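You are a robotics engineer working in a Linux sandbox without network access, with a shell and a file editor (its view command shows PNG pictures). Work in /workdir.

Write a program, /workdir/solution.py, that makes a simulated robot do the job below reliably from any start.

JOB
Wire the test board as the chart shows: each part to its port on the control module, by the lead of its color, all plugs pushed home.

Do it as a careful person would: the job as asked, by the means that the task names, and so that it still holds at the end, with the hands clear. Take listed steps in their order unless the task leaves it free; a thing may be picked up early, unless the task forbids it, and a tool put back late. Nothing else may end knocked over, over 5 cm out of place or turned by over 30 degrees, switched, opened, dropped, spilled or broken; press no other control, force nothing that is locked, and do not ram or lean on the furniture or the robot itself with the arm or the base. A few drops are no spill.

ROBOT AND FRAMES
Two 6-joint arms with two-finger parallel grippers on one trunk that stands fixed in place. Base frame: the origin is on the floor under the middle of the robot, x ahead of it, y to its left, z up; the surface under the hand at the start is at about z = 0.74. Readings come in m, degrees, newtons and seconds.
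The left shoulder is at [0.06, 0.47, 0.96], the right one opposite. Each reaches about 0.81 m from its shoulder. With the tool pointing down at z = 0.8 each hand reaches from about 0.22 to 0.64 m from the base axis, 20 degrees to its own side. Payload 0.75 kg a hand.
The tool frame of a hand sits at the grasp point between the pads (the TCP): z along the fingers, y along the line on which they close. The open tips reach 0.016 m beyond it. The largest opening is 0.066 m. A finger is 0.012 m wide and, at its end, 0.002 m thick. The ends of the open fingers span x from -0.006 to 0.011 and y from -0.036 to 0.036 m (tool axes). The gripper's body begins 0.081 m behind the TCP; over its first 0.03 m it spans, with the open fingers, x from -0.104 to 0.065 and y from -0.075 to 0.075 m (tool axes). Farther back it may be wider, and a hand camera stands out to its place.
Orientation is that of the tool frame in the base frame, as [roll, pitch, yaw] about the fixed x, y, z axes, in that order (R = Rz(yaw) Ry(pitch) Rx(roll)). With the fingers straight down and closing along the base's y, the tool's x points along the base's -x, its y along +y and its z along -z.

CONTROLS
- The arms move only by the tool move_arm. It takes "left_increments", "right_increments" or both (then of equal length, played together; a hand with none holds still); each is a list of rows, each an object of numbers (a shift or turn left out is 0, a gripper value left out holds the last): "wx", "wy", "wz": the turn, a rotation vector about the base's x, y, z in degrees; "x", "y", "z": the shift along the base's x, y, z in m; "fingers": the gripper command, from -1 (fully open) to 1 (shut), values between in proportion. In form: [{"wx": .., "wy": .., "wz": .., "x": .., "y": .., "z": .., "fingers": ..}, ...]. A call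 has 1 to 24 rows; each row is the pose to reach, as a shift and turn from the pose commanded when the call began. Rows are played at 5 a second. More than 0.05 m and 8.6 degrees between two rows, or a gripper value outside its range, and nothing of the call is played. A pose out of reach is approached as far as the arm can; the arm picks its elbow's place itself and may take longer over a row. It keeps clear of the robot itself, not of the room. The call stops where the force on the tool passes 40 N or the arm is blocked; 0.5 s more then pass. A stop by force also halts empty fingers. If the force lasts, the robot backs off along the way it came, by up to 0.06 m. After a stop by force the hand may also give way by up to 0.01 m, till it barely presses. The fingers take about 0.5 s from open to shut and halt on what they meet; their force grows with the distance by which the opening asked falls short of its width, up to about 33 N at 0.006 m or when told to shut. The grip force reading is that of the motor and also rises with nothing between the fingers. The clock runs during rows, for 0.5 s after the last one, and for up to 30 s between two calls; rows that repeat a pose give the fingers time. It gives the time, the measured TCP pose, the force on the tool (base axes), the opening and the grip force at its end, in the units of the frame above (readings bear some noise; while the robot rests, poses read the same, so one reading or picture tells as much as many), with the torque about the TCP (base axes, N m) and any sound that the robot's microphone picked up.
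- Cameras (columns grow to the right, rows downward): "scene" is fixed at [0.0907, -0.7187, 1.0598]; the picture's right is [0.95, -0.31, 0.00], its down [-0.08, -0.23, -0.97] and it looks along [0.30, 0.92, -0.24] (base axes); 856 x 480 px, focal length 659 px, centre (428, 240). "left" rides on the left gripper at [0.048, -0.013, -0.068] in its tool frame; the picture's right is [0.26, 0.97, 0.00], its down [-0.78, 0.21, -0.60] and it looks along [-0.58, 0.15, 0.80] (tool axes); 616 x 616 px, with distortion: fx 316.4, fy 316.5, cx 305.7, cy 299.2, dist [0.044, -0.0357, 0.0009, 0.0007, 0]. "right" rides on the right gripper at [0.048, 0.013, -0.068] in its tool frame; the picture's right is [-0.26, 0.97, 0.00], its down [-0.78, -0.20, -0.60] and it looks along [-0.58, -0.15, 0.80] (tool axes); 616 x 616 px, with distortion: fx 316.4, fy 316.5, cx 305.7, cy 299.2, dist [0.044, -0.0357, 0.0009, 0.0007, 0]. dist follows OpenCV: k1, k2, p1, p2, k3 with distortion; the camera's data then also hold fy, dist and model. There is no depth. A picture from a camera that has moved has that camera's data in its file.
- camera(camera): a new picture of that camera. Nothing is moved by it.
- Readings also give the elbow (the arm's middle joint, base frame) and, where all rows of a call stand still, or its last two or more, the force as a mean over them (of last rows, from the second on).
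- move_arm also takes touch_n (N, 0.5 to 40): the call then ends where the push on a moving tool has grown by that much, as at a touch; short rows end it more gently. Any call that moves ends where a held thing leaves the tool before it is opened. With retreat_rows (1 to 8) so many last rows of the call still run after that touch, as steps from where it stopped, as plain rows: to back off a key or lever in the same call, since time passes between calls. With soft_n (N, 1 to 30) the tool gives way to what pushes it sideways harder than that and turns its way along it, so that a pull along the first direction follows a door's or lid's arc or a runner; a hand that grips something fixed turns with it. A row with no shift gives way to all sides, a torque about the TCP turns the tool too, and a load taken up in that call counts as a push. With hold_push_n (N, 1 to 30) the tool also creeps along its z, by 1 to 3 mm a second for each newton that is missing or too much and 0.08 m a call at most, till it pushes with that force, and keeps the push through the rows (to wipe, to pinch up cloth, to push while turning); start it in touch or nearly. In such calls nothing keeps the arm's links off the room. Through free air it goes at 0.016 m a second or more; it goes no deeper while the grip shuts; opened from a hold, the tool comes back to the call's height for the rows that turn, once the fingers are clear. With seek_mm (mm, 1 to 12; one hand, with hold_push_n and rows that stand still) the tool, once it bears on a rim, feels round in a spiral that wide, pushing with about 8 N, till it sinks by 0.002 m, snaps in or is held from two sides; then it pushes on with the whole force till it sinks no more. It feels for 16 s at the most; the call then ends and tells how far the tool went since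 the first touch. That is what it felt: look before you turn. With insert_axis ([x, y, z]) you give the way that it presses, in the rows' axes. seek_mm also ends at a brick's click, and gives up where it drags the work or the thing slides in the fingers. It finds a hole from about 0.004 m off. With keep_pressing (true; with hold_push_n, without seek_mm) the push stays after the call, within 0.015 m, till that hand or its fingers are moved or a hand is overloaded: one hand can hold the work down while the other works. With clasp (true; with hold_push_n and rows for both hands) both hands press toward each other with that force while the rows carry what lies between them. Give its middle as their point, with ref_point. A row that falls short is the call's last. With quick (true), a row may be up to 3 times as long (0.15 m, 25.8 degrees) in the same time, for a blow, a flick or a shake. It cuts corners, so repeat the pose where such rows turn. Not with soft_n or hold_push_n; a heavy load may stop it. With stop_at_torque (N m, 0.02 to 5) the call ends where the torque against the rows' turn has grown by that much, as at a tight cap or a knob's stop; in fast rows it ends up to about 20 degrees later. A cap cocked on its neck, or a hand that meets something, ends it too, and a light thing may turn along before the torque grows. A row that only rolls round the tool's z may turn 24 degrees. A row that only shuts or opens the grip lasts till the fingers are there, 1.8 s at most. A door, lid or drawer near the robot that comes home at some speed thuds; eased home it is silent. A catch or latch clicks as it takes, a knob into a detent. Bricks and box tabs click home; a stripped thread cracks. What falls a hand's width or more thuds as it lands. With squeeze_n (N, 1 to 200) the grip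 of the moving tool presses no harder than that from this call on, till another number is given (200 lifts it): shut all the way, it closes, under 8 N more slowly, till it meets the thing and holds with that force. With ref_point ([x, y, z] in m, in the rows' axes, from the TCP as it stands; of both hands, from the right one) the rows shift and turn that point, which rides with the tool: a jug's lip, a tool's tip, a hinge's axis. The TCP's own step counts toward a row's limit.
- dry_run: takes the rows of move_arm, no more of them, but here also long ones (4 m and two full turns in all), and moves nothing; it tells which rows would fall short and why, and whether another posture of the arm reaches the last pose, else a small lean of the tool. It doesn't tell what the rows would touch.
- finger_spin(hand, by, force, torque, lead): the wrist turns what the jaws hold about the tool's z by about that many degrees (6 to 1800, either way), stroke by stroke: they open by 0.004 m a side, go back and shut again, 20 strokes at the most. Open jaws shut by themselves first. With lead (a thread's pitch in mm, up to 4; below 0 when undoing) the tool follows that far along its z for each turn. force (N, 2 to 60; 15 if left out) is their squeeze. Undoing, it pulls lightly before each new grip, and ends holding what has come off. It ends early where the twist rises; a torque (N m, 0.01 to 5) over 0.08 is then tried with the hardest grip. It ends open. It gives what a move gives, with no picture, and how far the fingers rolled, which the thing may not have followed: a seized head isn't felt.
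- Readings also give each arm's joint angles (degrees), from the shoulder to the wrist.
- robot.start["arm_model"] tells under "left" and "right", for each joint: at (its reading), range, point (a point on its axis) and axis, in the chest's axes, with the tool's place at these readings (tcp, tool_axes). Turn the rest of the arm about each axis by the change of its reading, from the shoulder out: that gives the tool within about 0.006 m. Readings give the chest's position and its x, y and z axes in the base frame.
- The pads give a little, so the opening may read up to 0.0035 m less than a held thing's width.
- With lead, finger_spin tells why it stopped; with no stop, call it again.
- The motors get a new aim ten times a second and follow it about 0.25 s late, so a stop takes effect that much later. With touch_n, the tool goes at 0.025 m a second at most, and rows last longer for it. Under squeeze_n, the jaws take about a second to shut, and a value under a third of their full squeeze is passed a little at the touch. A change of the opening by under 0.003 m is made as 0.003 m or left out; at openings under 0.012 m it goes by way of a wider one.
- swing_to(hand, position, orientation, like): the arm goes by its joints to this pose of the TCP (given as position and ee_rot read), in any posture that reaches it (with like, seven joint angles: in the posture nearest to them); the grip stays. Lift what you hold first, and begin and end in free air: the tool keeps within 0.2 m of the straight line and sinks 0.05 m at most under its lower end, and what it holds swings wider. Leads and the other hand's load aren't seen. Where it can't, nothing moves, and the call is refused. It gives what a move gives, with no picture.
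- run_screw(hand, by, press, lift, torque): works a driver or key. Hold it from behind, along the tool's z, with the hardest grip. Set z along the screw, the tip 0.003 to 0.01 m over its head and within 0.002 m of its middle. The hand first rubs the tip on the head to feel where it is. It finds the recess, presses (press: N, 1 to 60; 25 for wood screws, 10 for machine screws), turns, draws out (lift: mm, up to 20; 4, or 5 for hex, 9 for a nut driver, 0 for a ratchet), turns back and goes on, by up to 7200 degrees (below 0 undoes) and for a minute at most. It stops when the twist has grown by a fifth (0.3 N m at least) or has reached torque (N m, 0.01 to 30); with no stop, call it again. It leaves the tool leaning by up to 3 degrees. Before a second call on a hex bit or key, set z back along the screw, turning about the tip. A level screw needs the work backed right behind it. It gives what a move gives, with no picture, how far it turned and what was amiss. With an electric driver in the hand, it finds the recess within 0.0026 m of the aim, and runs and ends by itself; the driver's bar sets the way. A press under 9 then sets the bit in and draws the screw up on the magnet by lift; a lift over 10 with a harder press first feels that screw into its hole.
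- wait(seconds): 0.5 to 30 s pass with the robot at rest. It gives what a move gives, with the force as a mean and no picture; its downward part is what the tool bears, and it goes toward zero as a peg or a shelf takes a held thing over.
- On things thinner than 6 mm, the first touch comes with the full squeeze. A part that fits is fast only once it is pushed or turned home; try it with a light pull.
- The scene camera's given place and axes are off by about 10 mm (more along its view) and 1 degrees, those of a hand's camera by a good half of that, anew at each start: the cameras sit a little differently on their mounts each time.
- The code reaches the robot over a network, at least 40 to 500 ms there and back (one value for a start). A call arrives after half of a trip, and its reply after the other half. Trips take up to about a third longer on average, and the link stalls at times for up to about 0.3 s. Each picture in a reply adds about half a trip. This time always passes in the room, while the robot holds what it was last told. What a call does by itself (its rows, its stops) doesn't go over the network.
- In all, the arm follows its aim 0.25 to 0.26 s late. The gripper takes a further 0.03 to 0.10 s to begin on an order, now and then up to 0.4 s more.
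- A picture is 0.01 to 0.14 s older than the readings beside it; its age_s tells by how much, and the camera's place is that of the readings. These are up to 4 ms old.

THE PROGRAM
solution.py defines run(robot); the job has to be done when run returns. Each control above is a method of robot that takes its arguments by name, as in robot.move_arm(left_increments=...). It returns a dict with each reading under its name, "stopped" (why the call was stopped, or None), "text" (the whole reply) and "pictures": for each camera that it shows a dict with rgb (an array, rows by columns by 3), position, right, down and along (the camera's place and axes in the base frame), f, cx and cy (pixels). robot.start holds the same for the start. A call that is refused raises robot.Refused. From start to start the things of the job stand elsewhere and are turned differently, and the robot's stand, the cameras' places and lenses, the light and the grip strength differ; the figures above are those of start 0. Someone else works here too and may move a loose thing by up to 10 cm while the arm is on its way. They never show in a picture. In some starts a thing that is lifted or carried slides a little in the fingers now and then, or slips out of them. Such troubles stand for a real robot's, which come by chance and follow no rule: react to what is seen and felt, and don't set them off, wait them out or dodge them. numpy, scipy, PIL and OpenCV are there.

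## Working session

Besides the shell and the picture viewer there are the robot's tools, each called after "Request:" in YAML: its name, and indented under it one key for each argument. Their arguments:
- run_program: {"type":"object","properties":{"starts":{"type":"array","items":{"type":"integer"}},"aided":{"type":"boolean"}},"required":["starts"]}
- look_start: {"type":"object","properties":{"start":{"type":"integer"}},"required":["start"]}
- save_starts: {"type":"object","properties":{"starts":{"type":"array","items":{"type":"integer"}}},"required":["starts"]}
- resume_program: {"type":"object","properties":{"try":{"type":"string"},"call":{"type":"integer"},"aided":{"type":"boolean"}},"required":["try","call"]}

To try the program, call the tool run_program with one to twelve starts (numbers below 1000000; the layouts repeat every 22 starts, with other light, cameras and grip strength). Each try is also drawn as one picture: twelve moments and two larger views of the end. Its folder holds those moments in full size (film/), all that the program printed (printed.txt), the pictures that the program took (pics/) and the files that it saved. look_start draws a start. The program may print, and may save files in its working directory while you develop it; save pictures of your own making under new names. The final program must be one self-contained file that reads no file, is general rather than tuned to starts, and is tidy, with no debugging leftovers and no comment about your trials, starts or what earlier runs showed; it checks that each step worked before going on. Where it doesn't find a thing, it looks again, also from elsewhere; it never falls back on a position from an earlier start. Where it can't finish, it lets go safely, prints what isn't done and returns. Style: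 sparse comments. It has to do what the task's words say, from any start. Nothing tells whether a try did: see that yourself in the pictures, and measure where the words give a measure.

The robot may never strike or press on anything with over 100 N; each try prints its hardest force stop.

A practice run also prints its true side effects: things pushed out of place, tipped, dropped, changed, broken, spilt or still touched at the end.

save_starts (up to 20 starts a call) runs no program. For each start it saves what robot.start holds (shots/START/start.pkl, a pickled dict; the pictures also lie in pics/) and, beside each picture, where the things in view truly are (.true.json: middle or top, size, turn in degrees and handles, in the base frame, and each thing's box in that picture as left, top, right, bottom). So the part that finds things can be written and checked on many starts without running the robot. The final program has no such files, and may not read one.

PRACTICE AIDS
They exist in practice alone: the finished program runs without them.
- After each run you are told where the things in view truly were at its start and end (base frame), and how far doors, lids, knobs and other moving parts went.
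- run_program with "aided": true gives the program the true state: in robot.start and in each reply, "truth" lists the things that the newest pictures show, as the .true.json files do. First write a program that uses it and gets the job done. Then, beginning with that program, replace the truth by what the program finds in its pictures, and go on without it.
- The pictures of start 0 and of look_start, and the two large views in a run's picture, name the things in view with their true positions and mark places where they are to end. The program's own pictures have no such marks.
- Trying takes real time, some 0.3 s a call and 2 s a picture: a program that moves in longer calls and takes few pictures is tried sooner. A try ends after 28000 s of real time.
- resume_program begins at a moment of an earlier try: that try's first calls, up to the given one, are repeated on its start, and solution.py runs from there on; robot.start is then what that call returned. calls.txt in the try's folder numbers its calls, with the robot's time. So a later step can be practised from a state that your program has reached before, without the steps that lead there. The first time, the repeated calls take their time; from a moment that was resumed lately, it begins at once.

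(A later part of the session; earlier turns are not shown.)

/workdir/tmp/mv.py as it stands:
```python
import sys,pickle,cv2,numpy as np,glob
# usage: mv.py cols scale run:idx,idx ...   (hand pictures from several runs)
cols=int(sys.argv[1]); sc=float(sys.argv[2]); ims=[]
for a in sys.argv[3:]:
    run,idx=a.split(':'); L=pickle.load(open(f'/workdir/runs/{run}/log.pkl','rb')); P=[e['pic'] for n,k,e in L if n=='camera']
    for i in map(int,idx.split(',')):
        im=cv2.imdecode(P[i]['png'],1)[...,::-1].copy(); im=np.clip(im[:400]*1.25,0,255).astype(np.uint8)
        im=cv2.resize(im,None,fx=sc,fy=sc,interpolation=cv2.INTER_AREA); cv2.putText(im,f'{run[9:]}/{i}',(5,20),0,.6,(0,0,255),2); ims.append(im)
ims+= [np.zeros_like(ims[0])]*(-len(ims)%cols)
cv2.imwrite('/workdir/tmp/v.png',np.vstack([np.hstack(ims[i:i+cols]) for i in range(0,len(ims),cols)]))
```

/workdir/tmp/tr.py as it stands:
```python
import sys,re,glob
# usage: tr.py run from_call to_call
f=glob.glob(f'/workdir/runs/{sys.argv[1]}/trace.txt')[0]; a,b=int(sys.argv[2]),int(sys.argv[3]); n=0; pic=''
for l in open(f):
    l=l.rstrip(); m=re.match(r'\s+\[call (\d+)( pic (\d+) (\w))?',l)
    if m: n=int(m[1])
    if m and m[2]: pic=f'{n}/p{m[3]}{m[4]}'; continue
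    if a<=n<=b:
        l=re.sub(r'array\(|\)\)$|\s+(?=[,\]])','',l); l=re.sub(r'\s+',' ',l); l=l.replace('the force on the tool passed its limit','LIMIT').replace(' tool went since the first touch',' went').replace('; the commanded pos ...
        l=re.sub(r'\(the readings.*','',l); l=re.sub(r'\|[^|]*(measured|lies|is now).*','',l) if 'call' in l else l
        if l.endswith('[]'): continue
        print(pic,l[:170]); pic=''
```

Request:
run_program:
  starts: [0,2,3,5,6,7,9,11,13,14,16,18]
  aided: true

```text
start 0: the program ran to its end; ended at 1244 s after 530 calls; force stops 0; side effects: none; picture: runs/029_start0/film.png
truly, at the start (base frame, m): yellow lead middle [0.215, 0.031, 0.743]; yellow plug middle [0.212, 0.237, 0.748], turned 1.0 degrees; yellow plug middle [0.217, -0.175, 0.748], turned -179.0 degrees; red lead middle [0.318, 0.19, 0.743]; red plug middle [0.332, 0.396, 0.748], turned -3.0 degrees; red plug middle [0.308, -0.015, 0.748], turned 176.0 degrees; white lead middle [0.384, 0.036, 0.743]; white plug middle [0.42, 0.238, 0.748], turned -19.0 degrees; white plug middle [0.388, -0.168, 0.748], turned -176.0 degrees; blue lead middle [0.349, 0.033, 0.743]; blue plug middle [0.373, 0.237, 0.748], turned 0.0 degrees; blue plug middle [0.33, -0.172, 0.748], turned 179.0 degrees; green lead middle [0.407, 0.114, 0.743]; green plug middle [0.386, 0.319, 0.748], turned 6.0 degrees; green plug middle [0.428, -0.091, 0.748], turned -174.0 degrees; thumb nut middle [0.51, 0.591, 0.864], turned -90.0 degrees
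truly, at the end (base frame, m): yellow lead middle [0.398, 0.036, 0.761]; yellow plug middle [0.491, 0.04, 0.781], turned -91.0 degrees; yellow plug middle [0.491, -0.025, 0.78], turned -91.0 degrees; red lead middle [0.396, 0.23, 0.761]; red plug middle [0.491, 0.345, 0.78], turned -90.0 degrees; red plug middle [0.491, 0.12, 0.78], turned -92.0 degrees; white lead middle [0.399, -0.041, 0.76]; white plug middle [0.491, 0.08, 0.78], turned -90.0 degrees; white plug middle [0.491, -0.155, 0.78], turned -90.0 degrees; blue lead middle [0.391, 0.254, 0.758]; blue plug middle [0.491, 0.265, 0.78], turned -91.0 degrees; blue plug middle [0.491, 0.2, 0.78], turned -92.0 degrees; green lead middle [0.404, 0.03, 0.756]; green plug middle [0.49, 0.16, 0.779], turned -92.0 degrees; green plug middle [0.491, -0.09, 0.78], turned -90.0 degrees; thumb nut middle [0.51, 0.591, 0.864], turned -90.0 degrees
All ten plugs are home.

start 2: the program ran to its end; ended at 1965 s after 968 calls; force stops 6, the hardest at 58 N; side effects: none; picture: runs/029_start2/film.png
truly, at the start (base frame, m): yellow lead middle [0.248, 0.015, 0.743]; yellow plug middle [0.232, 0.22, 0.748], turned 5.0 degrees; yellow plug middle [0.267, -0.19, 0.748], turned -172.0 degrees; red lead middle [0.296, 0.124, 0.743]; red plug middle [0.346, 0.324, 0.748], turned -10.0 degrees; red plug middle [0.272, -0.079, 0.748], turned -176.0 degrees; white lead middle [0.321, 0.119, 0.745]; white plug middle [0.28, 0.321, 0.748], turned 10.0 degrees; white plug middle [0.338, -0.085, 0.748], turned 177.0 degrees; blue lead middle [0.362, -0.017, 0.743]; blue plug middle [0.396, 0.186, 0.748], turned -10.0 degrees; blue plug middle [0.324, -0.219, 0.748], turned 168.0 degrees; green lead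 middle [0.427, 0.076, 0.743]; green plug middle [0.412, 0.282, 0.748], turned 4.0 degrees; green plug middle [0.441, -0.129, 0.748], turned -176.0 degrees; scaled impeller middle [0.495, 0.45, 0.752], turned -70.0 degrees
truly, at the end (base frame, m): yellow lead middle [0.384, -0.028, 0.76]; yellow plug middle [0.491, -0.01, 0.78], turned -90.0 degrees; yellow plug middle [0.491, -0.075, 0.78], turned -88.0 degrees; red lead middle [0.398, 0.185, 0.759]; red plug middle [0.491, 0.295, 0.78], turned -90.0 degrees; red plug middle [0.491, 0.07, 0.78], turned -90.0 degrees; white lead middle [0.397, -0.084, 0.759]; white plug middle [0.491, 0.03, 0.78], turned -89.0 degrees; white plug middle [0.491, -0.205, 0.78], turned -91.0 degrees; blue lead middle [0.385, 0.199, 0.764]; blue plug middle [0.491, 0.215, 0.78], turned -90.0 degrees; blue plug middle [0.491, 0.151, 0.78], turned -93.0 degrees; green lead middle [0.403, -0.013, 0.757]; green plug middle [0.491, 0.11, 0.78], turned -90.0 degrees; green plug middle [0.491, -0.14, 0.78], turned -90.0 degrees; pump housing middle [0.496, 0.595, 0.851], turned -90.0 degrees
All ten plugs are home.
FAILED red port 3 the fingers did not get down ; FAILED red port 3 the fingers did not close on the right thing ; FAILED red port 3 the fingers did not close on the right thing ; FAILED red port 3 the fingers did not close on the right thing ; FAILED yellow port 5 the fingers did not close on the right thing ; FAILED yellow port 5 the fingers did not close on the right thing ; FAILED red port 3 the fingers did not close on the right thing ; FAILED red port 3 the fingers did not close on the right thing ; FAILED yellow port 5 the plug was not where it had been seen ; FAILED red heater inspectio

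start 3: the program ran to its end; ended at 1388 s after 661 calls; force stops 0; side effects: none; picture: runs/029_start3/film.png
truly, at the start (base frame, m): yellow lead middle [0.243, -0.018, 0.743]; yellow plug middle [0.246, 0.188, 0.748], turned -1.0 degrees; yellow plug middle [0.24, -0.224, 0.748], turned 179.0 degrees; red lead middle [0.287, 0.132, 0.743]; red plug middle [0.269, 0.337, 0.748], turned 5.0 degrees; red plug middle [0.304, -0.073, 0.748], turned -175.0 degrees; white lead middle [0.322, -0.032, 0.743]; white plug middle [0.306, 0.173, 0.748], turned 5.0 degrees; white plug middle [0.338, -0.237, 0.748], turned -175.0 degrees; blue lead middle [0.356, 0.042, 0.743]; blue plug middle [0.343, 0.247, 0.748], turned 3.0 degrees; blue plug middle [0.37, -0.164, 0.748], turned -176.0 degrees; green lead middle [0.375, -0.021, 0.743]; green plug middle [0.358, 0.184, 0.748], turned 4.0 degrees; green plug middle [0.392, -0.226, 0.748], turned -175.0 degrees; thumb nut middle [0.51, 0.491, 0.864], turned -90.0 degrees
truly, at the end (base frame, m): yellow lead middle [0.407, -0.052, 0.783]; yellow plug middle [0.491, -0.06, 0.78], turned 90.0 degrees; yellow plug middle [0.491, -0.125, 0.78], turned -90.0 degrees; red lead middle [0.409, 0.142, 0.768]; red plug middle [0.49, 0.245, 0.78], turned -91.0 degrees; red plug middle [0.491, 0.02, 0.78], turned 90.0 degrees; white lead middle [0.4, -0.141, 0.76]; white plug middle [0.491, -0.02, 0.78], turned -89.0 degrees; white plug middle [0.491, -0.255, 0.78], turned -90.0 degrees; blue lead middle [0.383, 0.141, 0.758]; blue plug middle [0.491, 0.165, 0.78], turned -91.0 degrees; blue plug middle [0.491, 0.1, 0.78], turned -90.0 degrees; green lead middle [0.403, -0.063, 0.755]; green plug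 middle [0.491, 0.06, 0.78], turned -90.0 degrees; green plug middle [0.49, -0.19, 0.779], turned -91.0 degrees; pump housing middle [0.496, 0.545, 0.851], turned -90.0 degrees
All ten plugs are home.
FAILED yellow port 5 the fingers did not close on the right thing ; FAILED yellow port 5 the fingers did not close on the right thing

start 5: the program ran to its end; ended at 2168 s after 993 calls; force stops 1, the hardest at 40 N; side effects: none; picture: runs/029_start5/film.png
truly, at the start (base frame, m): yellow lead middle [0.217, 0.1, 0.743]; yellow plug middle [0.223, 0.306, 0.748], turned -2.0 degrees; yellow plug middle [0.212, -0.106, 0.748], turned 178.0 degrees; red lead middle [0.368, 0.285, 0.743]; red plug middle [0.396, 0.489, 0.748], turned -7.0 degrees; red plug middle [0.349, 0.08, 0.748], turned 174.0 degrees; white lead middle [0.295, 0.137, 0.743]; white plug middle [0.313, 0.342, 0.748], turned -5.0 degrees; white plug middle [0.277, -0.068, 0.748], turned 175.0 degrees; blue lead middle [0.403, 0.089, 0.743]; blue plug middle [0.384, 0.293, 0.748], turned 2.0 degrees; blue plug middle [0.424, -0.116, 0.748], turned -174.0 degrees; green lead middle [0.391, 0.086, 0.744]; green plug middle [0.429, 0.285, 0.748], turned 0.0 degrees; green plug middle [0.349, -0.113, 0.748], turned 176.0 degrees; scaled impeller middle [0.495, 0.55, 0.752], turned -70.0 degrees
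truly, at the end (base frame, m): yellow lead middle [0.384, 0.056, 0.758]; yellow plug middle [0.491, 0.09, 0.78], turned -90.0 degrees; yellow plug middle [0.491, 0.025, 0.78], turned -89.0 degrees; red lead middle [0.394, 0.283, 0.764]; red plug middle [0.491, 0.395, 0.78], turned -91.0 degrees; red plug middle [0.489, 0.17, 0.779], turned -90.0 degrees; white lead middle [0.453, 0.045, 0.779]; white plug middle [0.491, 0.13, 0.78], turned -91.0 degrees; white plug middle [0.49, -0.104, 0.78], turned -92.0 degrees; blue lead middle [0.381, 0.281, 0.759]; blue plug middle [0.491, 0.315, 0.78], turned -90.0 degrees; blue plug middle [0.49, 0.249, 0.78], turned -88.0 degrees; green lead middle [0.472, 0.115, 0.776]; green plug middle [0.491, 0.211, 0.78], turned -92.0 degrees; green plug middle [0.49, -0.04, 0.78], turned -88.0 degrees; thumb nut middle [0.51, 0.641, 0.864], turned -90.0 degrees
All ten plugs are home.
FAILED green port 2 the plug did not go home ; FAILED white port 4 there was no room to roll the plug over ; FAILED red port 3 the plug did not go home ; FAILED red port 3 the plug did not go home ; FAILED red port 3 the plug did not go home ; FAILED red port 3 the plug was not where it had been seen ; FAILED red port 3 the plug did not go home

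start 6: the program ran to its end; ended at 2207 s after 1217 calls; force stops 0; side effects: none; picture: runs/029_start6/film.png
truly, at the start (base frame, m): yellow lead middle [0.286, 0.003, 0.743]; yellow plug middle [0.27, 0.208, 0.748], turned 4.0 degrees; yellow plug middle [0.302, -0.202, 0.748], turned -176.0 degrees; red lead middle [0.382, 0.154, 0.743]; red plug middle [0.412, 0.358, 0.748], turned -8.0 degrees; red plug middle [0.353, -0.05, 0.748], turned 172.0 degrees; white lead middle [0.387, 0.03, 0.743]; white plug middle [0.408, 0.235, 0.748], turned -8.0 degrees; white plug middle [0.373, -0.175, 0.748], turned 177.0 degrees; blue lead middle [0.427, 0.06, 0.743]; blue plug middle [0.427, 0.266, 0.748], turned 0.0 degrees; blue plug middle [0.427, -0.146, 0.748], turned -180.0 degrees; green lead middle [0.474, 0.019, 0.743]; green plug middle [0.472, 0.225, 0.748], turned 0.0 degrees; green plug middle [0.475, -0.187, 0.748], turned -180.0 degrees; thumb nut middle [0.56, 0.541, 0.864], turned -90.0 degrees
truly, at the end (base frame, m): yellow lead middle [0.346, -0.079, 0.758]; yellow plug middle [0.211, -0.096, 0.671], turned 149.0 degrees; yellow plug middle [0.541, -0.075, 0.78], turned -89.0 degrees; red lead middle [0.445, 0.185, 0.765]; red plug middle [0.541, 0.07, 0.78], turned -90.0 degrees; white lead middle [0.449, -0.095, 0.758]; white plug middle [0.54, 0.031, 0.78], turned -92.0 degrees; white plug middle [0.541, -0.205, 0.78], turned -90.0 degrees; blue lead middle [0.432, 0.183, 0.759]; blue plug middle [0.541, 0.215, 0.78], turned -90.0 degrees; blue plug middle [0.541, 0.15, 0.78], turned -89.0 degrees; green lead middle [0.508, 0.006, 0.768]; green plug middle [0.541, 0.11, 0.78], turned -90.0 degrees; green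 plug middle [0.541, -0.14, 0.78], turned -92.0 degrees; pump housing middle [0.546, 0.595, 0.851], turned -90.0 degrees; scaled impeller middle [0.545, 0.45, 0.752], turned -70.0 degrees
Not done: yellow to port 5
FAILED yellow port 5 the fingers did not close on the right thing ; FAILED yellow port 5 the fingers did not close on the right thing ; FAILED yellow port 5 the plug was not where it had been seen

start 7: the program ran to its end; ended at 1354 s after 650 calls; force stops 0; side effects: none; picture: runs/029_start7/film.png
truly, at the start (base frame, m): yellow lead middle [0.34, 0.228, 0.743]; yellow plug middle [0.37, 0.431, 0.748], turned -7.0 degrees; yellow plug middle [0.305, 0.024, 0.748], turned 172.0 degrees; red lead middle [0.339, 0.067, 0.744]; red plug middle [0.292, 0.267, 0.748], turned 12.0 degrees; red plug middle [0.353, -0.134, 0.748], turned 171.0 degrees; white lead middle [0.371, 0.123, 0.745]; white plug middle [0.376, 0.322, 0.748], turned 14.0 degrees; white plug middle [0.323, -0.075, 0.748], turned 169.0 degrees; blue lead middle [0.415, 0.166, 0.743]; blue plug middle [0.43, 0.372, 0.748], turned -4.0 degrees; blue plug middle [0.4, -0.039, 0.748], turned 176.0 degrees; green lead middle [0.46, 0.077, 0.743]; green plug middle [0.466, 0.283, 0.748], turned -2.0 degrees; green plug middle [0.454, -0.129, 0.748], turned 178.0 degrees; thumb nut middle [0.56, 0.641, 0.864], turned -90.0 degrees
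truly, at the end (base frame, m): yellow lead middle [0.49, 0.125, 0.768]; yellow plug middle [0.541, 0.09, 0.78], turned -90.0 degrees; yellow plug middle [0.54, 0.026, 0.78], turned -93.0 degrees; red lead middle [0.446, 0.28, 0.758]; red plug middle [0.54, 0.395, 0.78], turned -89.0 degrees; red plug middle [0.541, 0.17, 0.78], turned -91.0 degrees; white lead middle [0.487, 0.034, 0.762]; white plug middle [0.541, 0.13, 0.781], turned -90.0 degrees; white plug middle [0.54, -0.105, 0.78], turned -89.0 degrees; blue lead middle [0.494, 0.218, 0.773]; blue plug middle [0.541, 0.315, 0.78], turned -89.0 degrees; blue plug middle [0.54, 0.25, 0.78], turned -90.0 degrees; green lead middle [0.454, 0.085, 0.756]; green plug middle [0.541, 0.21, 0.78], turned -90.0 degrees; green plug middle [0.541, -0.04, 0.78], turned -92.0 degrees; thumb nut middle [0.56, 0.641, 0.864], turned -90.0 degrees
All ten plugs are home.
FAILED yellow port 5 the fingers did not get down

start 9: the program ran to its end; ended at 2565 s after 1199 calls; force stops 19, the hardest at 52 N; side effects: none; picture: runs/029_start9/film.png
truly, at the start (base frame, m): yellow lead middle [0.248, 0.178, 0.744]; yellow plug middle [0.245, 0.384, 0.748], turned 0.0 degrees; yellow plug middle [0.245, -0.028, 0.748], turned 177.0 degrees; red lead middle [0.251, 0.103, 0.743]; red plug middle [0.283, 0.307, 0.748], turned -9.0 degrees; red plug middle [0.221, -0.101, 0.748], turned 174.0 degrees; white lead middle [0.357, 0.214, 0.743]; white plug middle [0.359, 0.42, 0.748], turned -1.0 degrees; white plug middle [0.354, 0.008, 0.748], turned 179.0 degrees; blue lead middle [0.374, 0.066, 0.743]; blue plug middle [0.388, 0.272, 0.748], turned -4.0 degrees; blue plug middle [0.361, -0.14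, 0.748], turned 176.0 degrees; green lead middle [0.426, 0.177, 0.743]; green plug middle [0.437, 0.383, 0.748], turned -3.0 degrees; green plug middle [0.416, -0.029, 0.748], turned 177.0 degrees; thumb nut middle [0.51, 0.641, 0.864], turned -90.0 degrees
truly, at the end (base frame, m): yellow lead middle [0.452, 0.129, 0.767]; yellow plug middle [0.49, 0.09, 0.78], turned -92.0 degrees; yellow plug middle [0.49, 0.026, 0.78], turned -93.0 degrees; red lead middle [0.447, 0.246, 0.769]; red plug middle [0.49, 0.394, 0.78], turned -87.0 degrees; red plug middle [0.491, 0.17, 0.78], turned 90.0 degrees; white lead middle [0.462, 0.043, 0.782]; white plug middle [0.49, 0.13, 0.78], turned -91.0 degrees; white plug middle [0.49, -0.104, 0.78], turned -93.0 degrees; blue lead middle [0.391, 0.256, 0.757]; blue plug middle [0.491, 0.25, 0.78], turned -91.0 degrees; green lead middle [0.446, 0.098, 0.766]; green plug middle [0.491, 0.21, 0.78], turned -91.0 degrees; green plug middle [0.49, -0.04, 0.78], turned -91.0 degrees; thumb nut middle [0.51, 0.641, 0.864], turned -90.0 degrees; scaled impeller middle [0.495, 0.55, 0.752], turned -70.0 degrees
All ten plugs are home.
FAILED white port 4 the fingers did not close on the right thing ; FAILED red port 3 the fingers did not close on the right thing ; FAILED red port 3 the plug was not where it had been seen ; FAILED red port 3 the fingers did not get down ; FAILED red port 3 the fingers did not get down ; FAILED red port 3 the fingers did not get down ; FAILED red port 3 the fingers did not get down ; FAILED red port 3 the fingers did not get down ; FAILED red port 3 the fingers did not get down ; FAILED red port 3 the fingers did not get down ; FAILED red port 3 the fingers did not get down ; FAILED red port

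start 11: the program ran to its end; ended at 1336 s after 567 calls; force stops 1, the hardest at 40 N; side effects: none; picture: runs/029_start11/film.png
truly, at the start (base frame, m): yellow lead middle [0.248, 0.047, 0.743]; yellow plug middle [0.234, 0.252, 0.748], turned 4.0 degrees; yellow plug middle [0.261, -0.159, 0.748], turned -176.0 degrees; red lead middle [0.305, 0.201, 0.743]; red plug middle [0.316, 0.407, 0.748], turned -3.0 degrees; red plug middle [0.294, -0.005, 0.748], turned 177.0 degrees; white lead middle [0.326, 0.059, 0.743]; white plug middle [0.339, 0.264, 0.748], turned -4.0 degrees; white plug middle [0.312, -0.147, 0.748], turned 176.0 degrees; blue lead middle [0.381, 0.165, 0.743]; blue plug middle [0.379, 0.371, 0.748], turned 1.0 degrees; blue plug middle [0.383, -0.041, 0.748], turned -179.0 degrees; green lead middle [0.427, 0.184, 0.743]; green plug middle [0.42, 0.39, 0.748], turned 2.0 degrees; green plug middle [0.435, -0.022, 0.748], turned -178.0 degrees; thumb nut middle [0.51, 0.591, 0.864], turned -90.0 degrees
truly, at the end (base frame, m): yellow lead middle [0.423, 0.055, 0.765]; yellow plug middle [0.491, 0.04, 0.779], turned -90.0 degrees; yellow plug middle [0.491, -0.025, 0.78], turned -92.0 degrees; red lead middle [0.397, 0.227, 0.785]; red plug middle [0.489, 0.345, 0.78], turned -88.0 degrees; red plug middle [0.491, 0.12, 0.78], turned 89.0 degrees; white lead middle [0.399, -0.03, 0.759]; white plug middle [0.491, 0.08, 0.78], turned -90.0 degrees; white plug middle [0.491, -0.155, 0.78], turned -90.0 degrees; blue lead middle [0.385, 0.26, 0.764]; blue plug middle [0.49, 0.265, 0.78], turned -91.0 degrees; blue plug middle [0.491, 0.2, 0.78], turned -90.0 degrees; green lead middle [0.405, 0.039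, 0.755]; green plug middle [0.491, 0.16, 0.78], turned -90.0 degrees; green plug middle [0.491, -0.09, 0.78], turned -90.0 degrees; thumb nut middle [0.51, 0.591, 0.864], turned -90.0 degrees
All ten plugs are home.

start 13: the program ran to its end; ended at 1673 s after 758 calls; force stops 2, the hardest at 42 N; side effects: none; picture: runs/029_start13/film.png
truly, at the start (base frame, m): yellow lead middle [0.298, -0.086, 0.743]; yellow plug middle [0.312, 0.117, 0.748], turned 6.0 degrees; yellow plug middle [0.265, -0.288, 0.748], turned 175.0 degrees; red lead middle [0.252, -0.016, 0.744]; red plug middle [0.219, 0.188, 0.748], turned 10.0 degrees; red plug middle [0.292, -0.218, 0.748], turned -166.0 degrees; white lead middle [0.295, 0.056, 0.744]; white plug middle [0.278, 0.261, 0.748], turned 4.0 degrees; white plug middle [0.308, -0.15, 0.748], turned 180.0 degrees; blue lead middle [0.352, 0.021, 0.743]; blue plug middle [0.324, 0.225, 0.748], turned 8.0 degrees; blue plug middle [0.373, -0.184, 0.748], turned -176.0 degrees; green lead middle [0.406, -0.065, 0.743]; green plug middle [0.433, 0.139, 0.748], turned -7.0 degrees; green plug middle [0.379, -0.269, 0.748], turned 171.0 degrees; thumb nut middle [0.51, 0.491, 0.864], turned -90.0 degrees
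truly, at the end (base frame, m): yellow lead middle [0.391, -0.104, 0.758]; yellow plug middle [0.491, -0.06, 0.78], turned -91.0 degrees; yellow plug middle [0.491, -0.125, 0.78], turned -89.0 degrees; red lead middle [0.394, 0.127, 0.763]; red plug middle [0.491, 0.245, 0.78], turned -90.0 degrees; red plug middle [0.491, 0.02, 0.779], turned -91.0 degrees; white lead middle [0.398, -0.134, 0.76]; white plug middle [0.491, -0.02, 0.78], turned -90.0 degrees; white plug middle [0.491, -0.255, 0.78], turned -90.0 degrees; blue lead middle [0.384, 0.124, 0.758]; blue plug middle [0.491, 0.165, 0.78], turned -90.0 degrees; blue plug middle [0.491, 0.1, 0.78], turned -89.0 degrees; green lead middle [0.439, -0.091, 0.77]; green plug middle [0.49, 0.06, 0.78], turned -91.0 degrees; green plug middle [0.49, -0.191, 0.781], turned -87.0 degrees; thumb nut middle [0.51, 0.491, 0.864], turned -90.0 degrees
All ten plugs are home.
FAILED white port 4 there was no room to roll the plug over ; FAILED white port 4 there was no room to roll the plug over

start 14: the program ran to its end; ended at 3085 s after 1423 calls; force stops 8, the hardest at 51 N; side effects: none; picture: runs/029_start14/film.png
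truly, at the start (base frame, m): yellow lead middle [0.388, 0.261, 0.743]; yellow plug middle [0.358, 0.465, 0.748], turned 7.0 degrees; yellow plug middle [0.412, 0.056, 0.748], turned -175.0 degrees; red lead middle [0.404, 0.287, 0.745]; red plug middle [0.421, 0.485, 0.748], turned 14.0 degrees; red plug middle [0.32, 0.102, 0.748], turned 154.0 degrees; white lead middle [0.364, 0.188, 0.743]; white plug middle [0.312, 0.386, 0.748], turned 20.0 degrees; white plug middle [0.371, -0.016, 0.748], turned 173.0 degrees; blue lead middle [0.377, 0.121, 0.746]; blue plug middle [0.361, 0.325, 0.748], turned 2.0 degrees; blue plug middle [0.409, -0.082, 0.748], turned -170.0 degrees; green lead middle [0.45, 0.099, 0.743]; green plug middle [0.442, 0.305, 0.748], turned 2.0 degrees; green plug middle [0.459, -0.107, 0.748], turned -178.0 degrees; thumb nut middle [0.56, 0.641, 0.864], turned -90.0 degrees
truly, at the end (base frame, m): yellow lead middle [0.436, 0.085, 0.762]; yellow plug middle [0.541, 0.09, 0.779], turned -90.0 degrees; yellow plug middle [0.54, 0.026, 0.78], turned -92.0 degrees; red lead middle [0.357, 0.352, 0.754]; red plug middle [0.54, 0.395, 0.78], turned -91.0 degrees; red plug middle [0.215, 0.335, 0.675], turned 114.0 degrees; white lead middle [0.458, 0.029, 0.762]; white plug middle [0.541, 0.131, 0.78], turned -92.0 degrees; white plug middle [0.54, -0.105, 0.78], turned -91.0 degrees; blue lead middle [0.458, 0.285, 0.765]; blue plug middle [0.541, 0.315, 0.78], turned -90.0 degrees; blue plug middle [0.541, 0.25, 0.78], turned -90.0 degrees; green lead middle [0.456, 0.101, 0.762]; green plug middle [0.54, 0.21, 0.78], turned -88.0 degrees; green plug middle [0.54, -0.041, 0.78], turned -87.0 degrees; thumb nut middle [0.56, 0.641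, 0.864], turned -90.0 degrees
Not done: red to port 3
FAILED blue port 1 the fingers did not close on the right thing ; FAILED blue port 1 the plug was not where it had been seen ; FAILED blue port 1 the plug was not where it had been seen ; FAILED red heater the plug did not go home ; FAILED red heater the plug was not where it had been seen ; FAILED red heater the plug was not where it had been seen ; FAILED red heater the plug was not where it had been seen ; FAILED red heater the plug was not where it had been seen ; FAILED red heater the plug was not where it had been seen ; FAILED red port 3 the fingers did not close on the right thing ; FA

start 16: the program ran to its end; ended at 1248 s after 529 calls; force stops 0; side effects: none; picture: runs/029_start16/film.png
truly, at the start (base frame, m): yellow lead middle [0.23, 0.217, 0.743]; yellow plug middle [0.243, 0.423, 0.748], turned -4.0 degrees; yellow plug middle [0.218, 0.011, 0.748], turned 177.0 degrees; red lead middle [0.308, 0.239, 0.743]; red plug middle [0.32, 0.444, 0.748], turned -6.0 degrees; red plug middle [0.301, 0.034, 0.748], turned 177.0 degrees; white lead middle [0.286, 0.116, 0.744]; white plug middle [0.339, 0.315, 0.748], turned -21.0 degrees; white plug middle [0.253, -0.087, 0.748], turned 169.0 degrees; blue lead middle [0.35, 0.08, 0.743]; blue plug middle [0.378, 0.284, 0.748], turned -8.0 degrees; blue plug middle [0.323, -0.124, 0.748], turned 172.0 degrees; green lead middle [0.406, 0.182, 0.743]; green plug middle [0.387, 0.387, 0.748], turned 5.0 degrees; green plug middle [0.424, -0.023, 0.748], turned -175.0 degrees; thumb nut middle [0.51, 0.641, 0.864], turned -90.0 degrees
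truly, at the end (base frame, m): yellow lead middle [0.387, 0.051, 0.769]; yellow plug middle [0.491, 0.09, 0.78], turned 90.0 degrees; yellow plug middle [0.49, 0.025, 0.78], turned -89.0 degrees; red lead middle [0.395, 0.283, 0.763]; red plug middle [0.491, 0.395, 0.78], turned -89.0 degrees; red plug middle [0.491, 0.17, 0.78], turned -90.0 degrees; white lead middle [0.397, 0.01, 0.76]; white plug middle [0.49, 0.13, 0.78], turned -89.0 degrees; white plug middle [0.491, -0.105, 0.78], turned -91.0 degrees; blue lead middle [0.387, 0.267, 0.758]; blue plug middle [0.491, 0.315, 0.78], turned -90.0 degrees; blue plug middle [0.49, 0.25, 0.78], turned -91.0 degrees; green lead middle [0.403, 0.092, 0.756]; green plug middle [0.49, 0.211, 0.779], turned -93.0 degrees; green plug middle [0.491, -0.04, 0.78], turned -91.0 degrees; thumb nut middle [0.51, 0.641, 0.864], turned -90.0 degrees
All ten plugs are home.

start 18: the program ran to its end; ended at 2384 s after 953 calls; force stops 0; side effects: none; picture: runs/029_start18/film.png
truly, at the start (base frame, m): yellow lead middle [0.405, 0.149, 0.743]; yellow plug middle [0.405, 0.355, 0.748], turned -2.0 degrees; yellow plug middle [0.397, -0.057, 0.748], turned 173.0 degrees; red lead middle [0.349, 0.112, 0.743]; red plug middle [0.348, 0.318, 0.748], turned 0.0 degrees; red plug middle [0.349, -0.094, 0.748], turned -180.0 degrees; white lead middle [0.386, 0.008, 0.743]; white plug middle [0.389, 0.214, 0.748], turned 0.0 degrees; white plug middle [0.381, -0.198, 0.748], turned 179.0 degrees; blue lead middle [0.426, 0.09, 0.743]; blue plug middle [0.421, 0.296, 0.748], turned 3.0 degrees; blue plug middle [0.433, -0.116, 0.748], turned -175.0 degrees; green lead middle [0.464, 0.019,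 0.743]; green plug middle [0.457, 0.225, 0.748], turned 2.0 degrees; green plug middle [0.47, -0.187, 0.748], turned -178.0 degrees; scaled impeller middle [0.545, 0.45, 0.752], turned -70.0 degrees
truly, at the end (base frame, m): yellow lead middle [0.499, 0.007, 0.786]; yellow plug middle [0.541, -0.011, 0.78], turned -88.0 degrees; yellow plug middle [0.54, -0.075, 0.781], turned -91.0 degrees; red lead middle [0.506, 0.144, 0.784]; red plug middle [0.541, 0.294, 0.78], turned -87.0 degrees; red plug middle [0.541, 0.07, 0.78], turned -90.0 degrees; white lead middle [0.508, -0.046, 0.784]; white plug middle [0.541, 0.03, 0.78], turned 90.0 degrees; white plug middle [0.541, -0.205, 0.78], turned -91.0 degrees; blue lead middle [0.432, 0.19, 0.759]; blue plug middle [0.541, 0.215, 0.78], turned -90.0 degrees; blue plug middle [0.541, 0.15, 0.78], turned -88.0 degrees; green lead middle [0.519, 0.011, 0.769]; green plug middle [0.541, 0.111, 0.78], turned -92.0 degrees; green plug middle [0.541, -0.14, 0.78], turned -92.0 degrees; thumb nut middle [0.56, 0.541, 0.864], turned -90.0 degrees
All ten plugs are home.
FAILED green port 2 there was no room to roll the plug over ; FAILED white port 4 the fingers did not close on the right thing ; FAILED white port 4 the fingers did not get down
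```

```bash
cd /workdir
cat > tmp/st.py <<'E'
import sys,re,glob
# per provoked lead: sequence of events
for f in sorted(glob.glob(f'/workdir/runs/{sys.argv[1]}*/trace.txt')):
    cur={}; col=None; n=0; start={}
    for l in open(f):
        s=l.strip(); m=re.match(r'\[call (\d+)',s)
        if m: n=m[1]
        if s.startswith('take'):
            col=s.split()[1] if 'port' in s else None
            if col: cur.setdefault(col,[]); start.setdefault(col,n); arm=s.split(')')[1].split()[0][0]
        if not col: continue
        o=cur[col]
        if s.startswith('PROVOKE'): o.append('P')
        elif s.startswith('grip'):
            w=float(s.split()[1]); 
            if w>.01: o.append(arm+('F' if .0158<w<.0177 else 'S' if w<.0158 else '?'))
        elif s.startswith('straighten'): p=s.split(); o.append(f'str({float(p[1]):.0f},{p[3]})')
        elif s.startswith('roll ') and o[-1]!='P': o.append('ROLL')
        elif s.startswith('tug'): o.append('T')
        elif s.startswith('retilt'): o.append('rt')
        elif s.startswith('FAILED'): o.append('x')
        elif s.startswith('SEATED'): o.append('OK')
    for c,o in cur.items(): print(f.split('/')[-2][9:],c[0],start[c],' '.join(o[2:])[:260])
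E
python3 tmp/st.py 029
```

```text
0 g 76 P T lF OK
0 b 168 lF OK
0 w 240 P lF OK
0 r 318 lF OK
0 y 402 P lS P lS str(0,-88) T lF OK
11 g 78 T lF OK
11 b 169 T lF rt lF OK
11 w 264 T lF OK
11 r 344 lS P lF OK
11 y 447 P lS P lS str(5,-3) lF rt lF OK
13 g 75 lF OK
13 b 144 lF OK
13 w 214 rS str(1,102) T rS str(0,34) T rS x rS str(0,46) T rS str(50,27) rS str(0,-5) lF lS x lS str(2,32) T T rS str(0,26) T rF OK
13 r 414 T lF rt lF OK
13 y 505 lF rF str(30,-201) rt rF OK
14 g 92 lF OK
14 b 159 x lS P lS str(0,130) lS str(0,41) lS ROLL x T T x T x T lF rt x lF x T lF rt lF OK
14 w 331 lF OK
14 r 517 P l? x l? x T T T T T T T NF x T T T T T T T
14 y 701 lF OK lS str(0,-130) lF OK
16 g 81 T lF OK
16 b 156 lF OK
16 w 243 P lF OK
16 r 322 lF OK
16 y 403 lS str(0,-147) lS str(0,-41) lS ROLL T lF OK
18 g 67 lS P x lS str(0,-158) lS str(0,-64) lS ROLL lF OK
18 b 221 lF OK
18 w 293 lF rt l? x T lS str(2,137) lS str(2,14) lS ROLL lF rt x lF rt lF rt T lS str(2,89) lF rt lF rt lF str(50,201) lF str(2,195) rt lF str(7,234) OK lF l?
18 r 485 lF str(0,81) OK
18 y 565 lF str(0,-157) lF rF rt rF rt rF rt lF rF OK
2 g 66 T lF OK
2 b 155 lF OK
2 w 228 lS str(2,36) lF OK
2 r 313 T x l? x T l? x T l? x T T T T T NS x T T NS x T T lF rt lF OK
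2 y 465 P lF lS str(0,-176) lF r? x l? x T lF rS str(21,-124) lS str(0,-103) lS ROLL x T lF rF rt rF OK x rF
3 g 66 lF rt lF OK
3 b 151 rF lF OK
3 w 236 rF OK
3 r 310 lF OK
3 y 416 P rS P rS str(42,218) lS str(4,168) lS str(3,60) l? x l? x T lF rF rt rF rt rF OK
5 g 73 lF x lF str(5,184) OK
5 b 182 lF OK
5 w 268 lS P x lS str(0,-150) lS str(0,-13) lS ROLL lS str(0,-141) lS str(0,-8) lS ROLL lF OK
5 r 447 lS str(0,-72) lS str(0,-21) lS ROLL lS str(0,26) lS str(0,-12) lS ROLL lF x lF x T lF x x T lF x lF OK lF l?
5 y 686 P lS P T lF OK
6 g 73 lS str(0,-143) lS str(0,-64) lS ROLL lF OK
6 b 190 rF rF lF OK
6 w 297 lF rt lF OK
6 r 372 lF OK
6 y 439 l? x l? x T lS str(0,-163) lS str(0,-36) lS ROLL lF T T T T T T T T T T T T T x T
7 g 85 lF OK
7 b 155 lF OK
7 w 294 lF OK
7 r 362 lS str(0,115) lS str(0,44) lS ROLL lF OK
7 y 479 x lS str(0,-141) lS str(0,-26) lS ROLL lS str(0,-107) lS str(0,-13) lS ROLL lF OK
9 g 80 lS str(0,-140) lS str(0,-36) lS ROLL lF OK
9 b 200 lF OK
9 w 271 l? x lS str(0,-147) lS str(0,-16) lS ROLL lF OK
9 r 415 P lS P l? x x T lF str(0,188) rt lF rt lS str(0,18) lS str(0,-8) T x T x T x T x T x T x T x T x T x T x T x x T x T x T x T x lF rt x x T lF x lF str(27,-250) OK
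9 y 682 lS P T lS str(0,-84) lS str(0,-11) lS ROLL T lF OK
```

```bash
cd /workdir; grep -h "taut" runs/029_start{5,6,7,16,18}/trace.txt | cut -c1-110 | head -30; python3 tmp/tr.py 029_start7 385 440 | grep -v "refit\|place\|checkp\|sees\|look"
```

```text
  taut 354.3 [-1.1 -3.1  1. ] [5.5, -5.2, -4.1] None
  taut 353.5 [ 0.3 -3.1  1. ] [3.1, -4.4, -4.3] None
  taut 353.4 [ 1.  -2.8  1.6] [-1.8, 2.4, 0.4] stopped in row 10 (left hand): the force on the tool changed by
  taut 353.1 [-0.1 -3.8  1.6] [-2.8, 2.5, 0.8] stopped in row 3 (left hand): the force on the tool changed by 
  taut 334.5 [  9.7 -19.6   0.6] [-3.8, 4.4, 0.4] stopped in row 3 (left hand): the force on the tool changed 
  taut 349.8 [ 3.8  5.4 -0. ] [0.8, 0.1, -0.5] stopped in row 12 (left hand): the force on the tool changed by
  taut 350.4 [ 5.5  4.  -0.3] [-2.1, 5.8, 0.6] None
  taut 354.9 [ 3.7 -0.1 -0.4] [-3.1, 6.1, 0.7] None
  taut 354.8 [2.9 0.5 0.7] [-2.7, 6.6, 0.1] None
  taut 328.8 [ 10.8 -25.5   0.5] [-3.3, 3.6, -0.2] stopped in row 3 (left hand): the force on the tool changed
  taut 339.3 [  6.7 -15.9   0.5] [-5.2, 5.3, 0.5] stopped in row 3 (left hand): the force on the tool changed 
  taut 349.1 [ 2.5 -6.9  0.3] [-2.1, 1.7, 0.0] stopped in row 10 (left hand): the force on the tool changed by
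  taut 342.2 [  5.1 -13.3   0.4] [-3.5, 1.9, 0.6] stopped in row 3 (left hand): the force on the tool changed 
  taut 351.7 [ 4.8  2.9 -0. ] [-5.0, 6.3, 1.4] None
  taut 351.9 [ 4.7  2.7 -0.2] [-3.7, 5.9, 0.9] None
  taut 353.4 [ 0.6 -2.9 -0.6] [5.6, -2.2, -2.7] None
  taut 353.7 [ 0.2 -2.8  1.5] [5.1, -3.7, -2.8] None
  taut 354.3 [ 0.3 -2.2  0.7] [4.7, -3.9, -3.0] None
  taut 353.7 [ 0.1 -2.9  0.9] [4.8, -3.7, -2.3] None
  taut 353.7 [ 0.5 -2.8  3.2] [4.1, -3.7, -2.7] None
  taut 353.4 [ 1.7 -2.4  2.2] [5.2, -4.2, -3.4] None
  taut 331.0 [ 10.2 -23.3  -1.5] [-3.7, 4.8, 0.6] stopped in row 3 (left hand): the force on the tool changed 
  taut 354.6 [-0.6 -2.4  0.9] [4.9, -5.7, -3.5] None
  taut 354.8 [ 2.2 -0.2  1.6] [6.4, -10.2, -3.4] None
  taut 354.7 [ 1.2 -1.2  1.1] [4.5, -7.8, -3.5] None
  taut 351.1 [5.8 3.1 0.3] [-5.6, 7.9, 0.8] None
  taut 345.0 [  5.  -10.1  -2.1] [-3.7, 3.4, -0.1] stopped in row 3 (left hand): the force on the tool changed
  taut 355.2 [ 1.7 -0.5  1.6] [7.7, -7.5, -4.4] None
  taut 323.0 [54.8 -1.3 -1.6] [-2.9, 5.9, -0.4] stopped in row 2 (left hand): the force on the tool changed by
  taut 316.5 [73.7  7.3  2.2] [-3.6, 6.5, -0.8] stopped in row 3 (left hand): the force on the tool changed by
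386/p88l  spot (363 68 742 | r0 p0 h-114) 0
  miss [ 0.6 -1.2 0.7] [-4.1, 4.2, 1.8]
  take red (366 71 747 | r64 p-0 h-74) left 15 for port 3
  miss [-1.6 1.7 0.2] [-4.0, 3.9, 3.1]
  grip 0.0151
  straighten 0.0 bend 44 (357 44 789 | r0 p0 h-115)
  taut 351.9 [ 4.7 2.7 -0.2] [-3.7, 5.9, 0.9] None
402/p92l  spot (348 84 742 | r0 p0 h-115) 0
  miss [ 0.3 -1.5 2.1] [-4.5, 5.5, 4.5]
  take red (347 75 749 | r-20 p-1 h-81) left 20 for port 3
  miss [-0.2 1.3 0.9] [-3.2, 3.0, 2.7]
  grip 0.0148
  spot (409 188 742 | r0 p0 h-140) -9.4
  roll 2 -1 bend 30 -9.4 anchored True
  miss [-0.2 0.5 0.3] [-1.5, 3.4, 3.0]
  take red (357 157 745 | r2 p12 h156) left 20 for port 3
  miss [1.8 2. 0.] [0.6, -0.6, 2.4]
  grip 0.0169
434/p99l  in hand 0.9 [(50, 58), (21, 21)] [-0.2 -1. -0.1 0.6 0.1 1.2]
  draped 0
  pad [-16.1 -0.2 -0.4] ease 8.0
437/p100l  in hand 0.89 [(50, 59), (21, 21)] [ 0.1 0.5 -0.6 -0.3 -0.1 0.]
  board (99, 0.87, (20, 30)) plug [ 0.3 0.3 -0.4 -36.3 0. 0.9]
  pad [-15.8 -0.2 -0.6] ease 8.0
439/p101l  in hand 0.89 [(50, 59), (21, 21)] [ 0.1 -0.1 -0.2 -0. -0.1 0.1]
  board (99, 0.78, (20, 30)) plug [ 0. -0.1 -0.1 -27. -0.6 0.2]
  pad [-15.8 -0.1 -0.6] ease 8.0
```

```bash
cd /workdir && python3 tmp/tr.py 029_start6 520 720 | grep -v "refit\|place\|checkp\|miss\| look" | cut -c1-130 | head -70
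```

```text
  grip 0.0149
  spot (325 218 742 | r0 p0 h76) -12.4
  roll 2 1 bend -37 -12.4 anchored True
  sees {'yellow': ['(319 227 744 | r1 p17 h156)']}
  take yellow (319 227 744 | r1 p17 h156) left 20 for port 5
  grip 0.0167
544/p131l  in hand 0.93 [(53, 59), (21, 21)] [-0. -0.9 0. -0.4 0.3 0.5]
  draped 0
  spot (283 23 742 | r0 p0 h177) -5
  sees {}
  sees {}
  sees {}
  sees {}
  sees {}
  sees {}
  sees {}
  sees {}
  sees {}
  sees {}
  sees {}
  loose end (272 1 740 | r0 p0 h163)
  loose end (224 15 740 | r0 p0 h156)
  take yellow (224 15 740 | r0 p0 h156) None {} for port 5
  tug yellow (224 15 740 | r0 p0 h156) right [258. -0. 735.] yaw -22 tilt 0 opening 0.016 [ 61.3 -51.4 0.]
583/p145r  cable 4.5 -2.0
  grip 0.0016
  pulled 0.0011
  sees {}
  sees {}
  sees {}
  sees {}
  sees {}
  sees {}
  sees {}
  sees {}
  sees {}
  sees {}
  sees {}
  loose end (224 -32 740 | r0 p0 h166)
  take yellow (224 -32 740 | r0 p0 h166) None {} for port 5
  tug yellow (224 -32 740 | r0 p0 h166) right [253. -47. 735.] yaw -22 tilt 0 opening 0.016 [ 61.3 -51.4 0.]
617/p158r  cable 4.4 -2.0
  grip 0.0008
  grip 0.0016
  pulled 0.0016
629/p159l  check heater (0.95, 97, [ 0.8, 0.1, 0.2, 1., -0., -0.4]
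631/p160l  check inlet valve (0.75, 77, [ 0.2, 1.6, 0.9, -0.3, 0.5, -0.2]
633/p161l  check port 1 (0.8, 82, [-0.3, 0.6, 0.4, -0.2, 0.1, -0.1]
635/p162l  check port 2 (0.95, 97, [-0.1, 0.4, -0.4, 0.3, -0.1, -0.2]
637/p163l  check port 3 (0.93, 94, [ 0.1, 1.1, -0.2, 0.7, 0.1, 0.]
639/p164l  check port 4 (1.0, 101, [-0.5, 0.9, -2., -1., 0.4, 0.4]
642/p165r  check door switch (1.0, 102, [-0.2, -0.1, 0.2, 1., -0., -0.3]
644/p166r  check wash motor (0.97, 99, [-0.1, 0.3, -1.5, 0.6, 0.3, -0.3]
646/p167r  check sensor (0.77, 79, [ 0.2, 1.1, 0.9, 0.5, 0.2, -0.2]
  sees {}
  sees {}
  sees {}
  sees {}
  sees {}
  sees {}
  sees {}
  sees {}
  sees {}
  sees {}
  sees {}
  loose end (224 -85 740 | r0 p0 h171)
  take yellow (224 -85 740 | r0 p0 h171) None {} for port 5
  tug yellow (224 -85 740 | r0 p0 h171) right [258. -84. 735.] yaw -15 tilt 0 opening 0.016 [61.3 51.4 0.]
674/p180r  cable 4.5 -4.0
  grip 0.0005
```

```bash
cd /workdir && python3 tmp/mv.py 4 0.7 029_start6:129,131,132,144,145,146,158,180 && cp tmp/v.png tmp/v1.png; python3 tmp/tr.py 029_start14 530 700 | grep -v "refit\|place\|checkp\|miss\| look\|sees {}" | cut -c1-130 | head -50
```

```text
  grip 0.0168
  PROVOKE 1
  spot (294 279 745 | r0 p0 h-91) -10.5
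  roll 2 1 bend 21 -10.5 anchored True
  sees {'red': ['(270 248 751 | r23 p-2 h-30)']}
  take red (270 248 751 | r23 p-2 h-30) left 5 for port 3
  grip 0.0218
 FAILED red port 3 the fingers did not close on the right thing
  sees {'red': ['(269 249 749 | r-21 p-2 h-30)']}
  take red (269 249 749 | r-21 p-2 h-30) left 15 for port 3
  grip 0.0217
 FAILED red port 3 the fingers did not close on the right thing
  sees {'red': ['(269 248 751 | r-21 p-2 h-31)']}
  take red (269 248 751 | r-21 p-2 h-31) left 10 for port 3
  tug red (269 248 751 | r-21 p-2 h-31) left [238. 267. 737.] yaw -24 tilt 0 opening 0.019 [30. 52. 0.]
566/p135l  cable 4.1 -7.0
  grip 0.0018
  pulled 0.0015
  loose end (233 309 743 | r0 p0 h177)
  take red (233 309 743 | r0 p0 h177) None {} for port 3
  tug red (233 309 743 | r0 p0 h177) left [269. 312. 738.] yaw 16 tilt 0 opening 0.016 [56.4 20.5 0.]
600/p148l  cable 4.1 3.0
  grip 0.002
  pulled 0.0018
  loose end (235 306 743 | r0 p0 h-158)
  take red (235 306 743 | r0 p0 h-158) None {} for port 3
  tug red (235 306 743 | r0 p0 h-158) left [290. 314. 738.] yaw -9 tilt 0 opening 0.016 [56.4 20.5 0.]
634/p161l  cable 4.2 6.0
  grip 0.002
  pulled 0.002
  loose end (236 319 743 | r0 p0 h-158)
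  take red (236 319 743 | r0 p0 h-158) None {} for port 3
  tug red (236 319 743 | r0 p0 h-158) left [308. 323. 738.] yaw 3 tilt 0 opening 0.016 [ 55. -95.3 0.]
668/p174l  cable 4.1 5.0
  grip 0.002
  pulled 0.0018
  sees {'yellow': ['(465 65 745 | r2 p0 h-64)']}
  take yellow (465 65 745 | r2 p0 h-64) left 40 for door switch
  grip 0.0168
684/p178l  in hand 0.89 [(47, 55), (21, 21)] [-0. -0.3 0.1 -2.2 -0.1 0.2]
  draped 0
  pad [-9.3 0.1 0.3] ease -2.8
686/p179l  in hand 0.89 [(47, 55), (21, 21)] [-0. 0.1 -0.1 -0. 0.1 -0.1]
  board (195, 0.97, (0, 0)) plug [ -1.1 1.5 -4. -37. -4. 8.5]
  pad [-9.3 0. 0.4] ease -3.2
688/p180l  in hand 0.84 [(43, 55), (21, 21)] [-0. -0.7 -0. 0. 0. 0.3]
  board (173, 0.95, (5, 10)) plug [ 0.1 -1.2 -3.6 -28.7 -1.4 -0.4]
  pad [-9.4 0. 0.2] ease -3.4
690/p181l  in hand 0.83 [(42, 55), (21, 21)] [-0. -0.1 0.1 0.1 0.1 -0.]
  board (169, 0.92, (0, 0)) plug [ 0.1 0.1 -3.6 -19.2 2.5 -0.3]
```

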